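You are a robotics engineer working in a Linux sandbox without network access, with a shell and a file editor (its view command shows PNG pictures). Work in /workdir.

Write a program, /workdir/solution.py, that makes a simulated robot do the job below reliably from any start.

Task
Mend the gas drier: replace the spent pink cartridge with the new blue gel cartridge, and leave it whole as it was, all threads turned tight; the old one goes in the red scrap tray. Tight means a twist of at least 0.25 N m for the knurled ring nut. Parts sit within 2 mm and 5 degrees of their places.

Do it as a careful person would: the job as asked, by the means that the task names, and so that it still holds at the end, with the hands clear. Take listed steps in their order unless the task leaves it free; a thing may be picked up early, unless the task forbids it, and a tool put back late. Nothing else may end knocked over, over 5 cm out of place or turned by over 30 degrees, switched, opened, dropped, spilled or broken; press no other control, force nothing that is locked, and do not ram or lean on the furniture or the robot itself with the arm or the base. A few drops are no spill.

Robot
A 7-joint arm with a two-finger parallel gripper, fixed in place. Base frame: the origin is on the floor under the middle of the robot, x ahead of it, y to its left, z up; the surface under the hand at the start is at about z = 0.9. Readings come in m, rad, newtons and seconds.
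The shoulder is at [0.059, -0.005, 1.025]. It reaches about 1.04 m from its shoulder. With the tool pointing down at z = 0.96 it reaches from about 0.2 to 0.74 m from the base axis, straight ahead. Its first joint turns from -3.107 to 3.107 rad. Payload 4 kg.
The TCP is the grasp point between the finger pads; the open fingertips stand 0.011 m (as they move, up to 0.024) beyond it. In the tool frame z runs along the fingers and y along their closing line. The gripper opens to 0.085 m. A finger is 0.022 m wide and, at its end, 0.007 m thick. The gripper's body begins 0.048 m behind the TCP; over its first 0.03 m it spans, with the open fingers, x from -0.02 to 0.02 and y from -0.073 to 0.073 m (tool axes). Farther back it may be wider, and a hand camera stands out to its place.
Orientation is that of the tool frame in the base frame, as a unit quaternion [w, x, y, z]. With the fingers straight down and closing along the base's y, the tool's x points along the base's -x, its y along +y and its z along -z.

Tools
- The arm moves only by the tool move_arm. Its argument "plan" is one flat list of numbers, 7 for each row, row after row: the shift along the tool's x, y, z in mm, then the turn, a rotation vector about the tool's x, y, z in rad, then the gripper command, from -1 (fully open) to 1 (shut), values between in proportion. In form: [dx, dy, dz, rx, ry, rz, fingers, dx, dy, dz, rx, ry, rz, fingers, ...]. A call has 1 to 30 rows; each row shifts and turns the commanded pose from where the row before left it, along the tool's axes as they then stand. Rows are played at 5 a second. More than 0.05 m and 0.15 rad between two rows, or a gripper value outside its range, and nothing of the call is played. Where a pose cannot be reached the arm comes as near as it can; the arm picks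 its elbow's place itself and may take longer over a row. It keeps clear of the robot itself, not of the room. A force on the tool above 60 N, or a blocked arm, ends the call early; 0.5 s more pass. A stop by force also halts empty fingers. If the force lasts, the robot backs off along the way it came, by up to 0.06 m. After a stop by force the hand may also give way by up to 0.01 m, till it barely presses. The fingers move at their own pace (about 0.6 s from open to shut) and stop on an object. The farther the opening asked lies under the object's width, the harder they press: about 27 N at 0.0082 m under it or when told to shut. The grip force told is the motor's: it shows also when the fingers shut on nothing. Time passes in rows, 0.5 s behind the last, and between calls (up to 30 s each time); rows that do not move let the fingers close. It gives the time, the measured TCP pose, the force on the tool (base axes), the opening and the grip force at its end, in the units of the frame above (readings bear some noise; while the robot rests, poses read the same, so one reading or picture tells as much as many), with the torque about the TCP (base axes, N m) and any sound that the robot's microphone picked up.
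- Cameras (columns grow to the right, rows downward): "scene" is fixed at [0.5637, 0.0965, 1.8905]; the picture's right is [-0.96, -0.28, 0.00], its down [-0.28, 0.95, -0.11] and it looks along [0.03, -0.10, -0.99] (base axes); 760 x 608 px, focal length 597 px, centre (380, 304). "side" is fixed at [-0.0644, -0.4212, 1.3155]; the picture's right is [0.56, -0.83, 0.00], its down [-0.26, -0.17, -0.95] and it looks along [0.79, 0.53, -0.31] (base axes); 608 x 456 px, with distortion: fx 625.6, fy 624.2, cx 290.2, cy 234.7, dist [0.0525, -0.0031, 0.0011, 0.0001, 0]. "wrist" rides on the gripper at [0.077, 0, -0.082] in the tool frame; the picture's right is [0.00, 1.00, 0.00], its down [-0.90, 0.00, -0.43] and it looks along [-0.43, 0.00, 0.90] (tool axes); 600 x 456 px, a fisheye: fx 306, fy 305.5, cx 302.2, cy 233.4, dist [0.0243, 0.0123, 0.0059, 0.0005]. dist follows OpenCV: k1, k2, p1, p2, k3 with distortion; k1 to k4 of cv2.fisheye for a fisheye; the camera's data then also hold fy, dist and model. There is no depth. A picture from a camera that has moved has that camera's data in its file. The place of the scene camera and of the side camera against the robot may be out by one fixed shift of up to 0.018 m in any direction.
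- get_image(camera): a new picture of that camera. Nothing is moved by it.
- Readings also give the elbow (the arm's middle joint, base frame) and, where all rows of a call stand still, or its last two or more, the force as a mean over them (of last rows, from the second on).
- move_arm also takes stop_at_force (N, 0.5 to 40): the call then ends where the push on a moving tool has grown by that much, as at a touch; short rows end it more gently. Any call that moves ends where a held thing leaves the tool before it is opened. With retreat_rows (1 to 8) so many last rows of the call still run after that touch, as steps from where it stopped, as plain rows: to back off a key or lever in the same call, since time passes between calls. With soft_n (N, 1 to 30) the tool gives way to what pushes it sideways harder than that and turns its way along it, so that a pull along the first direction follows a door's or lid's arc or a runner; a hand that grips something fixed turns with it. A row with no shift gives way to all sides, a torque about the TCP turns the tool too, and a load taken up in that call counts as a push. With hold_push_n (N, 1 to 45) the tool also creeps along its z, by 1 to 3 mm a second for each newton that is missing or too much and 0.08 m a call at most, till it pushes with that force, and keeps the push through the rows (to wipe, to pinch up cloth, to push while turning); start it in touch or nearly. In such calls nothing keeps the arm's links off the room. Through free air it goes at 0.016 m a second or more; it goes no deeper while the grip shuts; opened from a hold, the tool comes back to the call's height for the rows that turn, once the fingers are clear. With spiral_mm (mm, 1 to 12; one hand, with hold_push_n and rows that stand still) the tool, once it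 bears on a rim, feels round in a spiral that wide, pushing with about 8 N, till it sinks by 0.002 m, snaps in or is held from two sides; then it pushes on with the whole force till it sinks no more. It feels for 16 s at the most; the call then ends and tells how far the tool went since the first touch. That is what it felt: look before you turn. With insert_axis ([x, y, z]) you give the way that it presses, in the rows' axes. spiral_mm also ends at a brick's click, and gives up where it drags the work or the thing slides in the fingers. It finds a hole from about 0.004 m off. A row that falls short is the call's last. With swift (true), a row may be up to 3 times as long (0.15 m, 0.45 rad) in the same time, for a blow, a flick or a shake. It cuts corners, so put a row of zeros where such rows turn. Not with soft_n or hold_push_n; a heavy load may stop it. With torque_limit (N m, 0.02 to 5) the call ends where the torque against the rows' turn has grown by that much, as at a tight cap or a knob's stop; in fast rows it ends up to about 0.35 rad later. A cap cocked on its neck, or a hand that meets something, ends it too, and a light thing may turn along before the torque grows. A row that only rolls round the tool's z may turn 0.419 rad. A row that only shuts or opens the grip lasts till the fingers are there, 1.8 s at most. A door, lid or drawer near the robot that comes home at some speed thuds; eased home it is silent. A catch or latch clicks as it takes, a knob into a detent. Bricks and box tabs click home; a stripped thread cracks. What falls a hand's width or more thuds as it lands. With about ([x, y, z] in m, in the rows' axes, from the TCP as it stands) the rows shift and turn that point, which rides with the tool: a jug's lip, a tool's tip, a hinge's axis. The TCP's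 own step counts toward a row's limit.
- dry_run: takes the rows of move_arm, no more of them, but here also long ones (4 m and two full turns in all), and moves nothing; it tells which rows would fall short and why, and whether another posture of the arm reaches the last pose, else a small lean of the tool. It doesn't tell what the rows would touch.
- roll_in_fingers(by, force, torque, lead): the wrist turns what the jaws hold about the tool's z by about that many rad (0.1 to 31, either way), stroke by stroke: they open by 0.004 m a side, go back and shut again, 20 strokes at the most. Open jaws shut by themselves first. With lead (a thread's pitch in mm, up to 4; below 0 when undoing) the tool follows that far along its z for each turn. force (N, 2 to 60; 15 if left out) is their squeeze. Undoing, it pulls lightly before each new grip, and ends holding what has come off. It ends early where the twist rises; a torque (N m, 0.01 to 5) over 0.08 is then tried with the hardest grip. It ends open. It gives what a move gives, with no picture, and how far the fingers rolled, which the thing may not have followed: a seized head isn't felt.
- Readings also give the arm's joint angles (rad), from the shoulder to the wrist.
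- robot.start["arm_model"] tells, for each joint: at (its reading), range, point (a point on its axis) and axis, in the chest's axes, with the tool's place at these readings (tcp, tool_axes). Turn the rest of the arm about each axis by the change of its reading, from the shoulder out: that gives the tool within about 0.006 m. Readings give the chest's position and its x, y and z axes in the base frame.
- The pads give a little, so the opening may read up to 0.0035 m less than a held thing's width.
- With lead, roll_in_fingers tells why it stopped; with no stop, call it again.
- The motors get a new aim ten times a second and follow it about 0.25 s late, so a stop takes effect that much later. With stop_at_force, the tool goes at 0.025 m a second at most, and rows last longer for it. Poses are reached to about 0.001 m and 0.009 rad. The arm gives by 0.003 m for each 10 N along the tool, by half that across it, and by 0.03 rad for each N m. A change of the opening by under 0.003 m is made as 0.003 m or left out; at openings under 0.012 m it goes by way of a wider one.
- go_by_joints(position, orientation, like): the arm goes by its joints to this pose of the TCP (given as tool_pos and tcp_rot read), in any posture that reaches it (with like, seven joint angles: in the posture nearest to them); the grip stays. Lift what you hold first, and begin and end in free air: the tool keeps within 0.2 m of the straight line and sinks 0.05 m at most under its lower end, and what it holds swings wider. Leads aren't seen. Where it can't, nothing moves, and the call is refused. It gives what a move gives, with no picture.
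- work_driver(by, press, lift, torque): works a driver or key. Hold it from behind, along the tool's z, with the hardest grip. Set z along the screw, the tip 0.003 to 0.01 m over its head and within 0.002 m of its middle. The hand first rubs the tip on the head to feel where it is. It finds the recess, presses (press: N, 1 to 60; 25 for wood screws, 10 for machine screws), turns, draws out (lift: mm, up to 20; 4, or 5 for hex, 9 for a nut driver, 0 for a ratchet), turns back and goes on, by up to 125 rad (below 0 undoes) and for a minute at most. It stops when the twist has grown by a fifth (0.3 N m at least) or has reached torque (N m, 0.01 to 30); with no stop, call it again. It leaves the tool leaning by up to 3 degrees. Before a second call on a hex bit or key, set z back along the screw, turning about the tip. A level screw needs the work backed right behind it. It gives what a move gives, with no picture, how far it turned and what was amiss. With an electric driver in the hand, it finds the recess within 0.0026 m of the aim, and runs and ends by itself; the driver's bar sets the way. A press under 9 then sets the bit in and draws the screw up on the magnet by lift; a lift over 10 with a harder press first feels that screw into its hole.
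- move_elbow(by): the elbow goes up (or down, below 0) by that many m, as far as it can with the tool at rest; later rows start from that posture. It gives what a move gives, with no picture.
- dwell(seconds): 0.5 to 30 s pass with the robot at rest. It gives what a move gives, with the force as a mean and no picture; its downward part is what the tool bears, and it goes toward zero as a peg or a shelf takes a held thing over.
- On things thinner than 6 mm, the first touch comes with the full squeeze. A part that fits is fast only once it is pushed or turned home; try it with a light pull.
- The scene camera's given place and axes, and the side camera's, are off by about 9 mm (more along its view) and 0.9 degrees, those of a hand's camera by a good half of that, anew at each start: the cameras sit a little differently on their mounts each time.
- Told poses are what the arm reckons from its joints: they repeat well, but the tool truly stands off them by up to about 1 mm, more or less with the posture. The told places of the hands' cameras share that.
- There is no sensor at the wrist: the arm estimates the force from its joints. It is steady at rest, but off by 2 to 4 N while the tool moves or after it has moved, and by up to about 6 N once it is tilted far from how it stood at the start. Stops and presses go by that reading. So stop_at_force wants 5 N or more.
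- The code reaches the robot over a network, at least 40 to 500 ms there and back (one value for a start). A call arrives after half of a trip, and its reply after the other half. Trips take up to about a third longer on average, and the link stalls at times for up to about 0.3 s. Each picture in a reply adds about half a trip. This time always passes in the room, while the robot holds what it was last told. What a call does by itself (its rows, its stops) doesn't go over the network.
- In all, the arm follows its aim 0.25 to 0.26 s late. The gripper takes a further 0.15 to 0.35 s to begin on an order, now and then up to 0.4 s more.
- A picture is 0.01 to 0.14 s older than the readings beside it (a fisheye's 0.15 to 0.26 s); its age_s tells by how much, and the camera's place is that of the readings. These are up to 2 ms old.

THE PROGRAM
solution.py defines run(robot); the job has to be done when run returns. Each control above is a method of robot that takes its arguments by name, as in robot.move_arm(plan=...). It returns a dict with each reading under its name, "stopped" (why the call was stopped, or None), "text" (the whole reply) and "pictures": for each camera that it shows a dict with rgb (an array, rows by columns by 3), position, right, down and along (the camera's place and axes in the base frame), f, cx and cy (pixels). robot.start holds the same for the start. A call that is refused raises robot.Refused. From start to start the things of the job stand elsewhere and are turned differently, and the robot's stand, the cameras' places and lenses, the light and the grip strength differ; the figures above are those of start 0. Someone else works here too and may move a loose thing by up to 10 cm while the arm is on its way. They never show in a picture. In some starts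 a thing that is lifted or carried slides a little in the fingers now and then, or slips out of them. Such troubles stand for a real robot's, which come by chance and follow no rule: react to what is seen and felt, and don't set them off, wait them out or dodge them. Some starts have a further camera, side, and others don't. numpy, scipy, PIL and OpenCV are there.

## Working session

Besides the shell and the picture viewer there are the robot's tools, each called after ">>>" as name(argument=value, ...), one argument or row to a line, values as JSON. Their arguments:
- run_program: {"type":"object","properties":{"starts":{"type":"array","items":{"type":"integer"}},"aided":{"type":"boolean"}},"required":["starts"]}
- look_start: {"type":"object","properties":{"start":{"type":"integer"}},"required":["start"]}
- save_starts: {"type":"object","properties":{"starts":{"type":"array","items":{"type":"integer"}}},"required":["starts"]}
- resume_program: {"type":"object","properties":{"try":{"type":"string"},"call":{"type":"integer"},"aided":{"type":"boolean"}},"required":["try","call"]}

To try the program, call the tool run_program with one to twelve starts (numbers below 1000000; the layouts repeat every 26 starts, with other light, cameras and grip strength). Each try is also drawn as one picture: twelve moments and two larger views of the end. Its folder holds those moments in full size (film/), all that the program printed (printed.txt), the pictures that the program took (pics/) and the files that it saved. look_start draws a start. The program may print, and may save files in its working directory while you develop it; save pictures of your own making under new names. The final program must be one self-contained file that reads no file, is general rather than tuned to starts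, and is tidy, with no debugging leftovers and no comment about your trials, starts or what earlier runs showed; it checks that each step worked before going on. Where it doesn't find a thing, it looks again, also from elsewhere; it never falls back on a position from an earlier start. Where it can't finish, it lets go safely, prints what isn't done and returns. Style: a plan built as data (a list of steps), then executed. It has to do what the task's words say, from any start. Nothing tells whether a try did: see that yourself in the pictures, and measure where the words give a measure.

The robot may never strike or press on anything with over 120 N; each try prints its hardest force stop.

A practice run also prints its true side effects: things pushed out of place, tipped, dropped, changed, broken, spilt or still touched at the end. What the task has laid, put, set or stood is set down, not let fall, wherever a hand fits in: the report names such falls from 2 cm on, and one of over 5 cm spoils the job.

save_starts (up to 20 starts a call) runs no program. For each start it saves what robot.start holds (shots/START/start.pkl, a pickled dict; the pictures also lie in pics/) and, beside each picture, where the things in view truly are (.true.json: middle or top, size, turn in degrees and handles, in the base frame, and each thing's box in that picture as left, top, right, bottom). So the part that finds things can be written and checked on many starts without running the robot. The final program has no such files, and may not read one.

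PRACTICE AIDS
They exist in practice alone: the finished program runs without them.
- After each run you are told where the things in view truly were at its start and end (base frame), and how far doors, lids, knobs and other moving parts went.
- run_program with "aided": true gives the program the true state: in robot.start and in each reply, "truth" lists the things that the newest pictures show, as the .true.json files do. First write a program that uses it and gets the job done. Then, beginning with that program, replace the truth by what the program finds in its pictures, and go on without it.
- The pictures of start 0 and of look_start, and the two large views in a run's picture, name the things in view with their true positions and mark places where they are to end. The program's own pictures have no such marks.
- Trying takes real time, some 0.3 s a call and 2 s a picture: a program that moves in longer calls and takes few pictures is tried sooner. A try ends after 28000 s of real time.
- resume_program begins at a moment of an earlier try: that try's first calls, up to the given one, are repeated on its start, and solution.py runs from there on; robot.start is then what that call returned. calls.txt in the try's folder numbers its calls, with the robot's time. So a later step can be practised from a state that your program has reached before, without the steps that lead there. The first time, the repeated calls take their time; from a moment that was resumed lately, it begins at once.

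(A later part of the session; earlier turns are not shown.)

```bash
cd /workdir; sed -n 1,420p job.py
```

```text
"""Mend the gas drier: swap its spent cartridge for the new one and close it tight again.

Everything is measured with the wrist camera, which is first calibrated on the drier. The ring nut
is turned from the side in short strokes, and it comes off and goes on together with the guard bell.
A part that has been moved is looked for, and one that has fallen over is stood up again.
Lengths are in metres, angles in radians; heights of things are counted from the table.
"""
from collections import namedtuple
from dataclasses import dataclass
from itertools import product

import cv2
import numpy as np
from scipy.optimize import least_squares
from scipy.spatial.transform import Rotation
from scipy.special import expit

rad = np.radians
UP = np.array([0.0, 0.0, 1.0])
QUARTER = np.pi / 2
TABLE = 0.9
TRAVEL = TABLE + 0.175      # the empty hand clears the drier with its pads at this height
LOOKOUT = TABLE + 0.35      # and from here the camera overlooks the table
LEAN = rad(25)              # the wrist camera looks straight down at this lean of the tool
TOUCH = 6.0                 # force that counts as a touch
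TRIES = 7

# Tints, as weights of red, green and blue.
LIGHT, DARK = (0.4, 0.4, 0.2), (-0.4, -0.4, -0.2)
YELLOW, RED = (0.5, 0.5, -1), (1, -0.5, -0.5)


@dataclass(frozen=True)
class Mark:
    """A level circle on a thing, seen as an edge at which a tint rises outward."""
    tint: tuple
    radius: float
    contrast: float
    rough: float = 0.0005       # how far its edge may stray from a circle
    spread: float = 0.08        # by what share its radius may seem off
    arc: float = np.pi          # it shows this far to either side of the point nearest the camera
    thickness: float = 0.0      # set where the edge is the outline of a cylinder


DISC = Mark(YELLOW, 0.012, 0.15)                                # grey middle of the dust cap
DOT = Mark(LIGHT, 0.006, 0.15)                                  # port on either end of a cartridge
DIAL = Mark(DARK, 0.016, 0.8)                                   # face of the gauge
SEAL = Mark(LIGHT, 0.018, 0.5)                                  # O-ring of the empty socket
KNURL = Mark(LIGHT, 0.0293, 0.5, 0.001, 0.01, rad(56), 0.024)   # outline of the ring nut


@dataclass(frozen=True)
class Part:
    """A round part. Its heights are counted from its foot."""
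    name: str
    hue: tuple                  # its colour against the table's: log of red to green and of green to blue
    width: float
    height: float
    band: float                 # length of its coloured stretch
    grip: float                 # where the middle of the pads takes it
    mark: Mark
    mark_height: float
    seat: float                 # height of its foot in the drier
    leeway: float               # how well the height of its foot is known in the hand
    slide: float                # how far it may slide in the fingers and still go in straight
    sag: float = 0.0            # how far its loose nut drops when it is lifted

    @property
    def reversible(self):
        return self.mark is DOT


CARTRIDGE = dict(width=0.030, height=0.085, band=0.061, grip=0.059, mark=DOT, mark_height=0.085,
                 seat=0.036, leeway=0.005, slide=0.012)
OLD = Part("spent cartridge", hue=(0.38, -0.14), **CARTRIDGE)
NEW = Part("new cartridge", hue=(-0.3, -0.62), **CARTRIDGE)
CAP = Part("dust cap", hue=(0.2, 1.15), width=0.035, height=0.018, band=0.018, grip=0.025, mark=DISC,
           mark_height=0.018, seat=0.111, leeway=0.004, slide=0.003)
BELL = Part("bell with nut", hue=(-0.076, 0.012), width=0.042, height=0.090, band=0.060, grip=0.064, mark=KNURL,
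            mark_height=0.024, seat=0.048, leeway=0.018, slide=0.018, sag=0.012)

# The drier, in its own axes: the origin is on the cartridge's axis, and x runs along its plate.
PLATE_HEIGHT, SOCKET_HEIGHT, DIAL_HEIGHT = 0.030, 0.050, 0.046
GAUGE = np.array([-0.080, 0.022])
TRAY_SIZE, TRAY_FLOOR, TRAY_RIM = (0.16, 0.12), 0.004, 0.034
NUT_WIDTH, NUT_GRIP, NUT_LEAN = 0.058, 0.054, rad(52)
NUT_SEAT = 0.042            # height of the nut that rests loose on its thread
PITCH, THREAD_TURNS, STROKE = 0.002, 3.0, rad(48)
TIGHT = 0.5                 # twist to be reached: twice what is asked, as the reading is coarse

# What the hand has to keep clear of, as upright posts: x, y, radius and height.
DRIER_POSTS = np.array(
    [(x, y, 0.006, PLATE_HEIGHT) for x in np.linspace(-0.105, 0.065, 18) for y in np.linspace(-0.055, 0.055, 12)]
    + [(x, 0, 0.008, 0.025) for x in (-0.125, -0.115, 0.075, 0.085)]
    + [(*GAUGE, 0.019, DIAL_HEIGHT), (0, 0, 0.024, SOCKET_HEIGHT)])
TRAY_POSTS = np.array([(0.078 * x, 0.058 * y, 0.003, TRAY_RIM) for along in np.linspace(-1, 1, 25)
                       for x, y in [(along, -1), (along, 1), (-1, along), (1, along)]])

Circle = namedtuple("Circle", "centre radius")
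Layout = namedtuple("Layout", "middle turn")        # of a thing that lies flat
Lie = namedtuple("Lie", "centre axis")              # of a part in any position; the axis points to its top
Grip = namedtuple("Grip", "pos heading lean final_lean final_tilt")


class Setback(Exception):
    """An attempt went wrong and may be repeated."""


class Stuck(Setback):
    """A part resists being lifted."""


class Unfinished(Exception):
    """A step cannot be done."""


def at(xy, z):
    return np.array([xy[0], xy[1], z], float)


def apart(a, b):
    """Distance between places, seen from above."""
    return np.linalg.norm(np.asarray(a)[..., :2] - np.asarray(b)[..., :2], axis=-1)


def unit(vectors):
    return vectors / np.linalg.norm(vectors, axis=-1, keepdims=True)


def way(angle):
    return np.array([np.cos(angle), np.sin(angle), 0.0])


def direction(vector):
    return np.arctan2(vector[1], vector[0])


def wrap(angle):
    return (angle + np.pi) % (2 * np.pi) - np.pi


def attitude(heading, lean):
    """Tool axes with the camera towards heading and the fingers leaning that way from straight down."""
    return Rotation.from_euler("ZYX", [heading, -lean, np.pi]).as_matrix()


# ---------------------------------------------------------------------------------------- seeing

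def tint(rgb, weights):
    return (np.log(rgb + 6) @ weights).astype(np.float32)


def hue(rgb):
    return -np.diff(np.log(rgb + 6), axis=-1)


def blur(image, cells):
    return cv2.GaussianBlur(image, (0, 0), cells)


def clearance(mask, cell):
    """Distance from each cell to the nearest one outside the mask."""
    return cv2.distanceTransform(np.pad(mask, 1).astype(np.uint8), cv2.DIST_L2, 5)[1:-1, 1:-1] * cell


def grid(middle, half, cell):
    """Points of a level square."""
    n = round(half / cell)
    x, y = np.mgrid[-n:n + 1, -n:n + 1] * cell
    return middle + np.dstack([x, y, np.zeros_like(x)])


def ring(radius, width, cell):
    """A kernel that averages over a ring, and the outward direction at each of its cells."""
    offsets = grid(np.zeros(3), radius + 3 * width, cell)[..., :2]
    distance = np.linalg.norm(offsets, axis=-1)
    weight = np.exp(-0.5 * ((distance - radius) / width) ** 2)
    return weight / weight.sum(), offsets / (distance[..., None] + 1e-9)


def peaks(score, points, least, count=4):
    """The best few places of a score map, 4 cm or more apart."""
    for _ in range(count):
        best = np.unravel_index(score.argmax(), score.shape)
        if score[best] < least:
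            return
        yield points[best]
        score = np.where(apart(points, points[best]) < 0.04, -np.inf, score)


def camera_pose(picture, mount):
    """The told pose of the camera, corrected by a shift and a turn in its own axes."""
    axes = np.array([picture["right"], picture["down"], picture["along"]], float).T
    return picture["position"] + axes @ mount[:3], axes @ Rotation.from_rotvec(mount[3:]).as_matrix()


class View:
    """A wrist picture, read on level planes."""
    CELL = 0.002

    def __init__(self, picture, mount):
        self.picture, self.rgb = picture, np.asarray(picture["rgb"], np.float32)
        self.eye, self.axes = camera_pose(picture, mount)
        self.table = np.median(self.rgb[::4, ::4], axis=(0, 1))

    def colours(self, points):
        """The colour seen at each point; black outside the picture."""
        lens = self.picture
        x, y, z = np.moveaxis((points - self.eye) @ self.axes, -1, 0)
        off_axis = np.hypot(x, y) + 1e-12
        angle = np.arctan2(off_axis, z)
        scale = angle * np.polyval([*lens["dist"][3::-1], 1], angle ** 2) / off_axis
        column, row = lens["f"] * scale * x + lens["cx"], lens["fy"] * scale * y + lens["cy"]
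        return cv2.remap(self.rgb, column.astype(np.float32), row.astype(np.float32), cv2.INTER_LINEAR)

    def darkness(self, points):
        """How much darker than the table each point is, from 0 to 1; the fingers do not count."""
        rgb, past_fingers = self.colours(points), (points - self.eye) @ self.axes @ [0, -1, 0.19] > 0
        return np.clip(tint(rgb, DARK) - tint(self.table, DARK) - 0.3, 0, 1) * (past_fingers & (rgb.max(axis=-1) > 0))

    def likeness(self, part, points):
        """How much the colour at each point is the part's, from 0 to 1."""
        rgb = self.colours(points)
        off = np.linalg.norm(hue(rgb) - hue(self.table) - part.hue, axis=-1) / np.linalg.norm(part.hue)
        if part is BELL:    # clear glass is never dark
            off += np.maximum(tint(rgb, DARK) - tint(self.table, DARK) - 0.5, 0) * 2
        return np.clip(1.4 - 1.6 * off, 0, 1).astype(np.float32)

    def roundness(self, mark, points, cell, radii):
        """For each radius and point, how well a circle round that point follows the mark's edge."""
        shade = blur(tint(self.colours(points), mark.tint), max(1.6 * mark.rough / cell, 0.8))
        slope = np.stack(np.gradient(shade)) * 0.002 / cell
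        slope /= np.linalg.norm(slope, axis=0) + mark.contrast / 2
        rings = [ring(radius, max(mark.rough, 0.7 * cell), cell) for radius in radii]
        return np.array([sum(cv2.filter2D(slope[i], -1, weight * outward[..., i]) for i in (0, 1))
                         for weight, outward in rings])

    def circle(self, mark, guess, search, scales=None):
        """The mark as seen on the level of guess and within search of it, or None."""
        least, most = mark.radius * np.array(scales or (1 - mark.spread, 1 + mark.spread))
        cell = 0.8 * mark.rough if search < 0.05 else 0.001
        radii = np.arange(least, most + mark.rough / 2, mark.rough)
        points = grid(guess, search + most + 0.003, cell)
        score = np.where(apart(points, guess) <= search, self.roundness(mark, points, cell, radii), -1)
        for centre in peaks(score.max(axis=0), points, 0.1, count=2):
            radius = radii[score[:, apart(points, centre) < cell / 2].argmax()]
            if found := self.trace(mark, centre, radius, least, most):
                return found
        return None

    def trace(self, mark, centre, radius, least, most):
        """Fit a circle to the mark's edge, found along spokes near the given circle."""
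        facing = direction(self.eye - centre)
        spokes = np.array([way(facing + a) for a in np.linspace(-mark.arc, mark.arc, 90, endpoint=False)])
        steps, each = np.arange(-25, 26) * mark.rough / 5, np.arange(len(spokes))
        enough = len(spokes) * (0.6 if mark.arc == np.pi else 0.8)
        stray = max(mark.rough, 0.7 * np.linalg.norm(self.eye - centre) / self.picture["f"])   # coarser from afar
        for _ in range(3):
            drop = mark.thickness * (spokes @ (self.eye - centre) > radius)
            points = centre + spokes[:, None] * (radius + steps)[:, None] - drop[:, None, None] * UP
            rgb = cv2.GaussianBlur(self.colours(points), (0, 0), sigmaX=4, sigmaY=0.7 * (stray / mark.rough) ** 2)
            inner, outer = rgb[:, 5:-15], rgb[:, 15:-5]
            k = ((outer - inner) @ mark.tint).argmax(axis=1)
            rise = (tint(outer, mark.tint) - tint(inner, mark.tint))[each, k]
            edge = points[each, k + 10][(rise > mark.contrast / 3) & (k > 0) & (k < inner.shape[1] - 1)]
            if len(edge) < enough:
                return None
            fit = least_squares(lambda q: apart(edge, q) - np.clip(q[2], least, most), at(centre, radius),
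                                loss="cauchy", f_scale=stray / 2, x_scale=0.001)
            centre, radius = at(fit.x, centre[2]), np.clip(fit.x[2], least + 1e-6, most - 1e-6)
        return Circle(centre, radius) if (abs(fit.fun) < stray).sum() >= enough else None

    def edges(self, points):
        """The step in brightness at each point of a grid, without limit on dark things. Grain is smoothed away."""
        shade = tint(self.colours(points), LIGHT)
        bright = shade > tint(self.table, LIGHT) - 0.6

        def steps(cells):
            return 2.5 * cells * np.hypot(*np.gradient(blur(shade, cells)))

        grain = np.percentile(steps(1.2)[bright], 25) if bright.any() else 0
        return np.where(bright, steps(1.2 * np.clip(grain / 0.01, 1, 2.5)), np.inf)

    def bare(self, points):
        """Which points of a grid are well away from any edge."""
        return clearance(self.edges(points) < 0.06, self.CELL) > 0.008

    def bare_round(self, points, place):
        """Which points of a grid lie in a bare stretch that borders on the thing at a place."""
        bare = self.bare(points)
        _, labels = cv2.connectedComponents(bare.astype(np.uint8), connectivity=4)
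        return bare & np.isin(labels, labels[apart(points, place) < 0.12])

    def find_drier(self, mark, height):
        """How the drier stands: the mark that crowns its axis, with the gauge beside it."""
        points = grid(at(self.eye, TABLE + DIAL_HEIGHT), 0.4, 0.001)
        for dial in peaks(self.roundness(DIAL, points, 0.001, [DIAL.radius])[0], points, 0.25):
            around = grid(at(dial, TABLE + height), 0.12, 0.001)
            score = self.roundness(mark, around, 0.001, [mark.radius])[0]
            beside = abs(apart(around, dial) - np.linalg.norm(GAUGE)) < 0.01
            for guess in peaks(np.where(beside, score, -1), around, 0.3, 2):
                if found := self.circle(mark, guess, 0.004):
                    return Layout(found.centre, direction(dial - found.centre) - direction(GAUGE))
        return None

    def find_tray(self):
        """How the tray stands: an oblong of its size that is red from the table up to its rim."""
        points = grid(at(self.eye, TABLE), 0.45, self.CELL)
        redness = np.minimum(*(blur(tint(self.colours(points + z * UP), RED), 1) for z in (0, TRAY_RIM)))
        red = redness > tint(self.table, RED) + 0.6
        depth = clearance(red, self.CELL)
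        if depth.max() < 0.02:
            return None
        _, labels = cv2.connectedComponents((depth > 0.005).astype(np.uint8))
        middle, size, turn = cv2.minAreaRect(points[labels == labels.flat[depth.argmax()], :2].astype(np.float32))
        if np.abs(np.sort(size)[::-1] + 0.011 - TRAY_SIZE).max() > 0.02:
            return None
        return Layout(at(middle, TABLE + TRAY_FLOOR), rad(turn) + QUARTER * (size[0] < size[1]))

    def find_standing(self, part):
        """The foot of the part if it stands on the table: its colour on an upright line, its mark on top."""
        points = grid(at(self.eye, TABLE), 0.45, self.CELL)
        levels = np.linspace(0.2, 0.7, 4) * part.height
        colour = np.mean([self.likeness(part, points + z * UP) for z in levels], axis=0)
        around = cv2.filter2D(self.bare(points).astype(np.float32), -1,
                              ring(0.035 + part.width / 2, 0.006, self.CELL)[0])
        for guess in peaks(blur(colour, part.width / 5 / self.CELL) * (around > 0.3), points, 0.12, 8):
            if found := self.circle(part.mark, guess + part.mark_height * UP, 0.03):
                return at(found.centre, TABLE)
        return None

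    def find_patches(self, part, near):
        """Patches of the part's colour; the clearest and the nearest to a place come first."""
        points = grid(at(self.eye, TABLE + 0.02), 0.45, self.CELL)
        colour = blur(self.likeness(part, points), 0.008 / self.CELL)
        return peaks(np.where(colour > 0.18, colour - 3 * apart(points, near), -9), points, -2, 6)


def fit_standing(part, views, guess):
    """The foot of a part that stands near guess, on the level where several views agree on its mark; or None."""
    best, foot = 0.003, None
    for level in TABLE + np.array([0, TRAY_FLOOR, PLATE_HEIGHT, NUT_SEAT if part is BELL else part.seat]):
        circles = [view.circle(part.mark, at(guess, level + part.mark_height), 0.04) for view in views]
        centres = [circle.centre for circle in circles if circle]
        if len(centres) > 1 and (spread := np.ptp(centres, axis=0).max()) < best:
            best, foot = spread, at(np.mean(centres, axis=0), level)
    return foot


def coloured(part, lie, eyes, rays):
    """How much of the part's colour each ray meets, from 0 to 1, with soft edges."""
    radius, half, offset = part.width / 2, part.band / 2, eyes - lie.centre
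    cos = rays @ lie.axis
    sin = np.sqrt(np.maximum(1 - cos ** 2, 1e-6))
    beside = np.sum(np.cross(rays, lie.axis) * offset, axis=-1) / sin
    along = (offset @ lie.axis - cos * np.sum(offset * rays, axis=-1)) / sin
    chord = cos * np.sqrt(np.maximum(radius ** 2 - beside ** 2, 0))
    if part.band < part.height:     # pale ends: only the side is coloured
        margins = [radius - abs(beside), half * sin - abs(along - chord)]
    else:                           # coloured all over, but for the mark on its top
        top = offset - half * lie.axis
        top -= rays * (top @ lie.axis / np.minimum(cos, -1e-3))[:, None]
        margins = [radius - abs(beside), half * sin + abs(chord) - abs(along),
                   np.linalg.norm(top, axis=-1) - part.mark.radius]
    return expit(np.array(margins) / 0.001).prod(axis=0)


def fit_lie(part, views, guess):
    """How the part lies near guess, by its coloured outline in several views; None if it is not there."""
    cell = 0.002
    lowest = TABLE + min(part.width, part.height) / 2
    points = np.array([grid(at(guess, lowest + z), 0.04, cell) for z in (0.001, 0.012, 0.025, 0.04)])
    colour = np.array([blur(np.mean([view.likeness(part, level) for view in views], axis=0), 0.01 / cell)
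                       for level in points])
    start = points[np.unravel_index(colour.argmax(), colour.shape)]
    points = grid(start, part.band / 2 + 0.03, cell)
    seen = np.concatenate([view.likeness(part, points).ravel() for view in views])
    eyes = np.repeat([view.eye for view in views], len(seen) // len(views), axis=0)
    rays = unit(np.tile(points.reshape(-1, 3), (len(views), 1)) - eyes)

    def lie_of(q):
        """The bell's stubby outline tells little of its tilt, so it is taken to lie level."""
        return Lie(q[:3], unit(q[3:] * [1, 1, part is not BELL]))

    def misfit(q):
        return np.append(coloured(part, lie_of(q), eyes, rays) - seen, np.linalg.norm(q[3:]) - 1)

    axes = [unit(UP + 0.05)] + [way(turn) for turn in np.arange(4) * np.pi / 4]
    bounds = [*at(start - 0.035, lowest), -2, -2, -2], [*(start + 0.035), 2, 2, 2]
    fits = [least_squares(misfit, [*start, *(sense * axis)], bounds=bounds, x_scale=[0.002] * 3 + [0.1] * 3,
                          ftol=1e-3, max_nfev=25) for axis in axes for sense in ([1, -1] if part is CAP else [1])]
    lie = lie_of(min(fits, key=lambda fit: fit.cost).x)
    model = coloured(part, lie, eyes, rays)
    if not model @ seen > 0.6 * (model @ model) > 10:
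        return None
    if part is BELL:        # its foot is the end with the dark nut
        ends = [np.mean([view.darkness(grid(lie.centre - sense * 0.043 * lie.axis, 0.01, cell)) for view in views])
                for sense in (1, -1)]
        return Lie(lie.centre, np.sign(ends[0] - ends[1]) * lie.axis) if max(ends) > 0.4 else None
    return lie


def calibrate(sightings):
    """The correction of the camera's mount that makes all sightings of each mark agree, and the misfit."""
    marks = list(dict.fromkeys(mark for _, mark, _ in sightings))

    def misfit(q):
        errors = [q[:3] / 0.008, q[3:6] / 0.01]
        for view, mark, seen in sightings:
            eye, axes = camera_pose(view.picture, q[:6])
            ray = axes @ view.axes.T @ (seen.centre - view.eye)
            scale = (seen.centre[2] - eye[2]) / ray[2]
            place = q[6:].reshape(-1, 2)[marks.index(mark)]
            errors += [((eye + scale * ray)[:2] - place) / 0.0004, [(scale * seen.radius - mark.radius) / 0.00015]]
        return np.concatenate(errors)

    places = [next(seen.centre[:2] for _, m, seen in sightings if m == mark) for mark in marks]
    fit = least_squares(misfit, np.concatenate([np.zeros(6), *places]), x_scale=0.001)
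    return fit.x[:6], np.sqrt(np.mean(fit.fun[6:] ** 2))
```

```bash
cd /workdir; sed -n 420,820p job.py
```

```text
# ---------------------------------------------------------------------------------------- moving

class Arm:
    """Moves the middle of the finger pads; the tool's attitude is a heading and a lean."""
    SHOULDER = np.array([0.06, 0.0, 1.025])
    UPPER, FORE, HAND = 0.421, 0.314, 0.315     # shoulder to elbow to wrist to the pads
    PADS = 0.005                                # the middle of the pads lies this far beyond the TCP
    TIP, HALF_FINGER = 0.019, 0.011             # and the fingers reach this far beyond it and beside it
    OPEN = 0.085

    def __init__(self, robot):
        self.robot, self.reply, self.fingers = robot, robot.start, -1.0
        self.heading = self.bearing(self.reply["tool_pos"]) + self.reply["joint angles"][6]
        self.adopt()

    def bearing(self, place):
        return direction(place[:2] - self.SHOULDER[:2])

    def outward(self, place, reach):
        """The point at a reach from the shoulder, on the bearing of a place."""
        return self.SHOULDER + reach * way(self.bearing(place))

    def measured(self):
        axes = Rotation.from_quat(np.roll(self.reply["tcp_rot"], -1)).as_matrix()
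        return self.reply["tool_pos"] + self.PADS * axes[:, 2], axes

    def adopt(self, share=1.0):
        """Rows are relative, so draw the reckoned pose towards the measured one."""
        pos, axes = self.measured()
        if share < 1:
            pos = self.pos + share * (pos - self.pos)
            turn = Rotation.from_matrix(axes @ self.axes.T).as_rotvec()
            axes = Rotation.from_rotvec(share * turn).as_matrix() @ self.axes
        else:
            self.heading += wrap(np.arctan2(axes[0, 1], -axes[1, 1]) - self.heading)
            self.lean = np.arctan2(axes[2, 0], -axes[2, 2])
        self.pos, self.axes = pos, axes

    def miss(self):
        """How far the pads, or a point 5 cm from them, are from where they were sent."""
        pos, axes = self.measured()
        return max(np.linalg.norm(pos - self.pos), 0.05 * Rotation.from_matrix(axes @ self.axes.T).magnitude())

    def ease(self, pos, heading, lean):
        """How far the joints stay from their limits at a pose; below zero it is out of reach."""
        axes, a, b = attitude(heading, lean), self.UPPER, self.FORE
        wrist = pos - self.HAND * axes[:, 2] - self.SHOULDER
        span = np.linalg.norm(wrist)
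        if not a - b < span < a + b:
            return -1 - abs(span - a)
        elbow = np.arccos((span ** 2 - a * a - b * b) / (2 * a * b))
        rise = np.arcsin(wrist[2] / span) - np.arccos((span ** 2 + b * b - a * a) / (2 * span * b))
        forearm = np.cos(rise) * way(direction(wrist)) + np.sin(rise) * UP
        forward = (wrist - b * forearm) @ way(self.bearing(pos)) / a
        bend, hinge = np.arccos(forearm @ axes[:, 2]), np.cross(forearm, axes[:, 2])
        roll = np.arctan2(hinge @ axes[:, 0], -hinge @ axes[:, 1])
        return min(forward + 0.45, 2.53 - elbow, elbow - 0.3, 2.04 - bend, bend - 0.25, 3.05 - abs(roll))

    @staticmethod
    def room(pos, heading, lean, opening, posts):
        """The gap between the hand, taken as a bunch of balls, and the nearest of the posts."""
        finger = [(x, 0.004, z, 0.0045) for x in (-0.007, 0, 0.007) for z in (0.015, 0.003, -0.009)]
        finger += [(0, 0.008, -0.025, 0.013), (0, 0.014, -0.045, 0.016)]
        balls = [(x, side * (opening / 2 + y), z, radius) for x, y, z, radius in finger for side in (-1, 1)]
        balls += [(0, side * 0.048, -0.07, 0.022) for side in (-1, 1)] + [(0.083, 0, -0.1, 0.028)]
        balls = np.array(balls + [(0, 0, -z, 0.044) for z in np.arange(0.1, 0.32, 0.035)])
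        centres = (pos + balls[:, :3] @ attitude(heading, lean).T)[:, None]
        gaps = np.maximum(apart(centres, posts) - posts[:, 2], centres[..., 2] - TABLE - posts[:, 3])
        return (gaps - balls[:, 3:]).min()

    def play(self, pos, heading, lean, step, **limits):
        """Go straight to a pose, starting and ending gently. Returns why it stopped short, or None."""
        swing = np.array([heading - self.heading, lean - self.lean])
        skew = Rotation.from_matrix(attitude(self.heading, self.lean).T @ self.axes)
        turn = np.linalg.norm(swing) + skew.magnitude()
        count = int(np.ceil(max(np.linalg.norm(pos - self.pos) / step, turn / 0.13, 0.5)))
        shares = np.cumsum([0.5, *[1] * (count - 1), 0.4, 0.1, 0]) / count
        tcp, axes, rows = self.pos - self.PADS * self.axes[:, 2], self.axes, []
        for share in shares:
            next_axes = (attitude(*([self.heading, self.lean] + share * swing))
                         @ Rotation.from_rotvec((1 - share) * skew.as_rotvec()).as_matrix())
            next_tcp = self.pos + share * (pos - self.pos) - self.PADS * next_axes[:, 2]
            rows.append([*(1000 * (next_tcp - tcp) @ axes),
                         *Rotation.from_matrix(axes.T @ next_axes).as_rotvec(), self.fingers])
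            tcp, axes = next_tcp, next_axes
        self.pos, self.axes, self.heading, self.lean = pos, axes, heading, lean
        for first in range(0, len(rows), 30):
            self.reply = self.robot.move_arm(plan=np.ravel(rows[first:first + 30]).tolist(), **limits)
            if self.reply["stopped"]:
                self.adopt()
                return self.reply["stopped"]
        return None

    def go(self, pos, heading=None, lean=None, step=0.035, within=0.005):
        """Move through free air."""
        heading, lean = self.heading if heading is None else heading, self.lean if lean is None else lean
        for _ in range(2):
            if stopped := self.play(pos, heading, lean, step):
                raise Setback(f"the arm was stopped ({stopped})")
            if (miss := self.miss()) < 0.002:
                return self.adopt(0.5)
            self.adopt()
        if miss > within:
            raise Setback("the arm fell short of its aim")

    def travel(self, pos, heading, lean, within=0.005):
        """Move above the things, by way of an easy radius where the straight way would leave the arm's reach."""
        start, end = np.array([*self.pos, self.heading, self.lean]), np.array([*pos, heading, lean])
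        routes = [[end]] + [[np.append(at(self.outward(pose, reach), pose[2]), pose[3:]) for pose in (start, end)]
                            + [end] for reach in (0.5, 0.42)]
        for pose in max(routes, key=lambda route: min(0.05, *(
                self.ease(p[:3], *p[3:]) for leg in zip([start, *route], route) for p in np.linspace(*leg, 9)[1:-1]))):
            self.go(pose[:3], *pose[3:], within=within if pose is end else 0.03)

    def swing(self, pos, heading, lean):
        """Go by the joints to a pose high above everything, into the posture with the elbow upright."""
        axes, bearing = attitude(heading, lean), self.bearing(pos)
        try:
            self.reply = self.robot.go_by_joints(
                position=(pos - self.PADS * axes[:, 2]).tolist(),
                orientation=np.roll(Rotation.from_matrix(axes).as_quat(), 1).tolist(),
                like=[bearing, 0.1, 0.0, 1.3, 0.0, 1.4, heading - bearing])
        except self.robot.Refused as reason:
            raise Setback(f"the arm cannot get there ({reason})")
        self.heading = heading
        self.adopt()
        if self.reply["stopped"]:
            raise Setback(f"the arm was stopped ({self.reply['stopped']})")

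    def raise_elbow(self):
        """Undo the elbow's sideways drift, which would bring the wrist into line with the forearm."""
        self.reply = self.robot.move_elbow(by=0.15)

    def feel(self, pos, step, force=TOUCH):
        """Go to a place or until something is touched, and tell whether it was."""
        return bool(self.play(pos, self.heading, self.lean, step, stop_at_force=force))

    def lower(self, z, step=0.005):
        return self.feel(at(self.pos, z), step)

    def rise(self, z):
        if self.pos[2] < z - 0.003:
            self.go(at(self.pos, z), step=0.025, within=0.06)

    def jaws(self, width):
        self.fingers = 1 - 2 * min(width, self.OPEN) / self.OPEN
        self.reply = self.robot.move_arm(plan=[0.0] * 6 + [self.fingers])

    def holds(self, width):
        return self.fingers > 0.9 and abs(self.reply["opening"] - width) < 0.004


# --------------------------------------------------------------------------------------- the job

class Job:
    def __init__(self, robot):
        self.robot, self.arm = robot, Arm(robot)
        self.mount = np.zeros(6)            # correction of the wrist camera's told pose
        self.drier = self.drier_turn = None # its axis and its turn, as seen last
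        self.tray = None                    # its layout, as seen last
        self.stack = [OLD, CAP, BELL]       # what is in the drier, from below
        self.places = {}                    # the feet of the other parts
        self.cells = self.free = None       # map of bare table round the drier
        self.held = self.hold = None        # the part in the hand, and its foot in the tool's axes
        self.held_radius = None             # true radius of its mark, as this camera sees it
        self.shunned = []                   # headings at which the hand has met something
        self.undone = 0.0                   # how far the nut has been turned back

    # What is where

    def foot(self, part):
        return at(self.drier, TABLE + part.seat) if part in self.stack else self.places[part]

    def site(self, part):
        if part in self.stack:
            return "drier"
        if apart(self.places[part], self.tray.middle) < 0.035:
            return "tray"
        return "table" if self.places[part][2] < TABLE + 0.002 else None

    def crown(self):
        """The mark that shows the drier's axis from above, and its height."""
        shown = [part for part in self.stack if part is not BELL]
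        return (shown[-1].mark, shown[-1].seat + shown[-1].mark_height) if shown else (SEAL, SOCKET_HEIGHT)

    def posts(self, but):
        """Everything on the table but one part, as upright posts."""
        feet = {part: self.foot(part) for part in [*self.stack, *self.places] if part is not but}
        posts = [[(x, y, max(part.width / 2, part.mark.radius), z - TABLE + part.height)]
                 for part, (x, y, z) in feet.items()]
        for (middle, turn), own in [(Layout(self.drier, self.drier_turn), DRIER_POSTS), (self.tray, TRAY_POSTS)]:
            places = middle + own[:, :2] @ [way(turn), way(turn + QUARTER)]
            posts.append(np.hstack([places[:, :2], own[:, 2:]]))
        return np.vstack(posts)

    def carry_height(self, part):
        """Height of the pads at which the part clears everything, however far it slides."""
        return max(TRAVEL, TABLE + self.posts(part)[:, 3].max() + part.height + part.sag + 0.025)

    def merit(self, part, pos, heading, lean, posts, opening, short=0.0):
        """How good a pose is for taking or leaving a part, up to 1; below zero it will not do."""
        high = at(pos, max(TRAVEL, TABLE + posts[:, 3].max() + part.height + part.sag + 0.025))
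        ease = min(self.arm.ease(place, heading, lean) for place in (pos, high, high - short * way(heading)))
        shares = min(ease / 0.35, 1), min(self.arm.room(pos, heading, lean, opening, posts) / 0.012, 1)
        return min(shares) + 0.01 * sum(shares) - any(abs(wrap(heading - other)) < 0.4 for other in self.shunned)

    def stance(self, part, foot, lean, short=0.0):
        """The best heading for taking or leaving a part that stands on foot, and its merit."""
        posts, pos = self.posts(part), foot + part.grip * UP
        headings = self.arm.bearing(foot) + rad([*range(0, -110, -5), *range(5, 110, 5)])
        merits = [self.merit(part, pos, heading, lean, posts, part.width + 0.024, short) for heading in headings]
        return headings[np.argmax(merits)], max(merits)

    def parking_spots(self):
        """Places on bare table, near the drier, with room for the hand between the tall things; the best first."""
        room = clearance(self.free, View.CELL)
        reach, drier_reach = apart(self.cells, Arm.SHOULDER), apart(self.drier, Arm.SHOULDER)
        gap = np.min([apart(self.cells, place) for place in [self.drier, *self.places.values()]], axis=0)
        cost = (apart(self.cells, self.drier) + np.maximum(reach - drier_reach, 0) + 2 * np.maximum(0.42 - reach, 0)
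                - 3 * np.minimum(room, 0.06) - 2 * np.minimum(gap, 0.15))
        usable = (room > 0.04) & (gap > 0.125) & (reach > 0.36) & (reach < min(drier_reach + 0.12, 0.68))
        if not usable.any():
            raise Unfinished("there is no room on the table")
        return list(peaks(np.where(usable, -cost, -np.inf), self.cells, -9, 10))

    # Looking

    def look(self):
        return View(self.robot.get_image(camera="wrist")["pictures"]["wrist"], self.mount)

    def overlook(self, bearing, reach=0.45):
        arm = self.arm
        arm.rise(TRAVEL)
        arm.go(at(arm.outward(arm.pos, min(apart(arm.pos, arm.SHOULDER), 0.45)), LOOKOUT), within=0.15)
        bearing = np.clip(bearing, -2.4, 2.4)
        arm.swing(at(arm.SHOULDER + reach * way(bearing), LOOKOUT), bearing, LEAN)

    def scan(self, name, near):
        """Views from high up, from one place after another, for as long as more are asked for."""
        bearing = self.arm.bearing(near)
        for aside, reach in [(0, 0.45), (-25, 0.5), (25, 0.5), (0, 0.37), (0, 0.58), (-50, 0.45), (50, 0.45),
                             (-80, 0.45), (80, 0.45)]:
            try:
                self.overlook(bearing + rad(aside), reach)
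            except Setback as reason:
                print(f"looking for the {name}: {reason}")
            yield self.look()
        raise Unfinished(f"the {name} was not found")

    def note_tray(self, view):
        found = view.find_tray()
        self.tray = found or self.tray
        return bool(found)

    def note_drier(self, view):
        """Look for the drier all over a view."""
        if found := view.find_drier(*self.crown()):
            self.drier, self.drier_turn = found
        return bool(found)

    def see_drier(self, view, search=0.03):
        """Measure the drier's axis near where it was."""
        mark, height = self.crown()
        if found := view.circle(mark, at(self.drier, TABLE + height), search):
            self.drier = found.centre
        return bool(found)

    def seek_drier(self):
        any(map(self.note_drier, self.scan("drier", self.arm.pos if self.drier is None else self.drier)))

    def see(self, part, search):
        """Measure a standing part from above, and tell whether it was seen."""
        view = self.look()
        self.note_tray(view)
        if part in self.stack:
            return self.see_drier(view, search) and (part is not BELL or self.nut_on_drier(view))
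        foot = self.places[part]
        if found := view.circle(part.mark, foot + part.mark_height * UP, search):
            self.places[part] = at(found.centre, foot[2])
        return bool(found)

    def nut_on_drier(self, view):
        return bool(view.circle(KNURL, at(self.drier, TABLE + NUT_SEAT + BELL.mark_height), 0.012, (0.94, 1.06)))

    def look_round(self, place, z):
        """Three views from round a place, with the pads at z."""
        arm, views = self.arm, []
        heading = arm.bearing(place)
        middle = at(arm.outward(place, np.clip(apart(place, arm.SHOULDER) - 0.045, 0.35, 0.58)), z)
        arm.rise(TRAVEL)
        for ahead, aside in [(0, 0.075), (-0.06, 0), (0, -0.075)]:
            arm.travel(middle + ahead * way(heading) + aside * way(heading + QUARTER), heading, LEAN, within=0.1)
            views.append(self.look())
            self.note_tray(views[-1])
        return views

    def seek(self, part):
        """Find a part that is not where it was thought to be, and get it to stand."""
        near, examined = self.foot(part), []
        for view in self.scan(part.name, near):
            if self.note_drier(view) and (self.nut_on_drier(view) if part is BELL else part in self.stack):
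                return self.record(part, self.drier)
            for guess in [view.find_standing(part), *view.find_patches(part, near)]:
                if (guess is not None and 0.2 < apart(guess, Arm.SHOULDER) < 0.76
                        and all(apart(guess, other) > 0.03 for other in examined)):
                    examined.append(guess)
                    views = self.look_round(guess, LOOKOUT)
                    if (foot := fit_standing(part, views, guess)) is not None:
                        return self.record(part, foot)
                    if lie := fit_lie(part, views, guess):
                        return self.stand_up(part, lie.centre)

    def record(self, part, foot):
        """Note that a part stands on foot, which may be in the drier."""
        self.forget(part)
        if foot[2] > TABLE + PLATE_HEIGHT / 2 and apart(foot, self.drier) < 0.012:
            self.stack.append(part)
        else:
            self.places[part] = foot

    def forget(self, part):
        self.stack = [other for other in self.stack if other is not part]
        self.places.pop(part, None)

    def survey(self):
        """Find the drier, calibrate the camera on its cap and gauge, and map the table round it."""
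        arm = self.arm
        arm.jaws(arm.OPEN)
        for attempt in range(3):
            self.seek_drier()
            views, sightings = [], []
            for aside, lean, height in [(60, 25, 0.2), (0, 25, 0.25), (-70, 25, 0.18), (-50, 52, 0.18)]:
                arm.go(at(self.drier, TABLE + height + 0.01 * attempt), arm.bearing(self.drier) + rad(aside), rad(lean))
                views.append(self.look())
                if disc := views[-1].circle(DISC, self.drier, 0.035, (0.85, 1.18)):
                    sightings.append((views[-1], DISC, disc))
                    dial = views[-1].circle(DIAL, at(disc.centre, TABLE + DIAL_HEIGHT), 0.11, (0.9, 1.12))
                    if dial and abs(apart(dial.centre, disc.centre) - np.linalg.norm(GAUGE)) < 0.015:
                        sightings.append((views[-1], DIAL, dial))
            if sum(mark is DISC for _, mark, _ in sightings) == len(views):
                mount, misfit = calibrate(sightings)
                if misfit < 2:
                    self.mount = mount
                    return self.map_table([View(view.picture, mount) for view in views])
        raise Unfinished("the camera could not be calibrated")

    def map_table(self, views):
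        """Find the new cartridge and the tray, and note where the table is bare."""
        for view in self.scan("new cartridge or the scrap tray", self.drier):
            views.append(view)
            self.note_drier(view)
            self.note_tray(view)
            if NEW not in self.places and (foot := view.find_standing(NEW)) is not None:
                self.places[NEW] = foot
            if NEW in self.places and self.tray:
                break
        self.cells = grid(at(self.drier, TABLE), 0.35, View.CELL)
        self.free = np.any([view.bare_round(self.cells, self.drier) for view in views], axis=0)

    # Taking and leaving

    def find(self, part, lean):
        """Bring the hand over a part and measure it, wherever it has got to."""
        for attempt in range(TRIES):
            foot = self.foot(part)
            heading = self.stance(part, foot, lean)[0] - 0.15 * attempt
            self.arm.travel(at(foot, TRAVEL), heading, lean)
            if self.see(part, 0.035):
                return
            self.seek(part)
        raise Unfinished(f"the {part.name} was not seen from close by")

    def descend(self, z):
        """Take the open fingers down round a part."""
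        arm = self.arm
        if arm.lower(z):
            if arm.pos[2] > z + 0.004:
                self.shunned.append(arm.heading)
                raise Setback("the hand met something on the way down")
            arm.go(arm.pos + 0.0015 * UP)

    def take(self, part, foot):
        arm = self.arm
        arm.jaws(0)
        if not arm.holds(part.width):
            raise Setback("the fingers missed it")
        self.held_radius = part.mark.radius
        if part is not BELL and (seen := self.look().circle(part.mark, foot + part.mark_height * UP, 0.006)):
            foot, self.held_radius = at(seen.centre, foot[2]), seen.radius
        pos, axes = arm.measured()
        self.held, self.hold = part, (foot - pos) @ axes

    def pick(self, part, wary):
        """Take a part that has been found. If wary, it has to be seen once more on the way down."""
        arm, foot = self.arm, self.foot(part)
        arm.travel(at(foot, TRAVEL), self.stance(part, foot, arm.lean)[0], arm.lean)
        arm.jaws(part.width + 0.024)
        self.descend(foot[2] + part.height + 0.035)
        if not self.see(part, 0.008) and wary:
```

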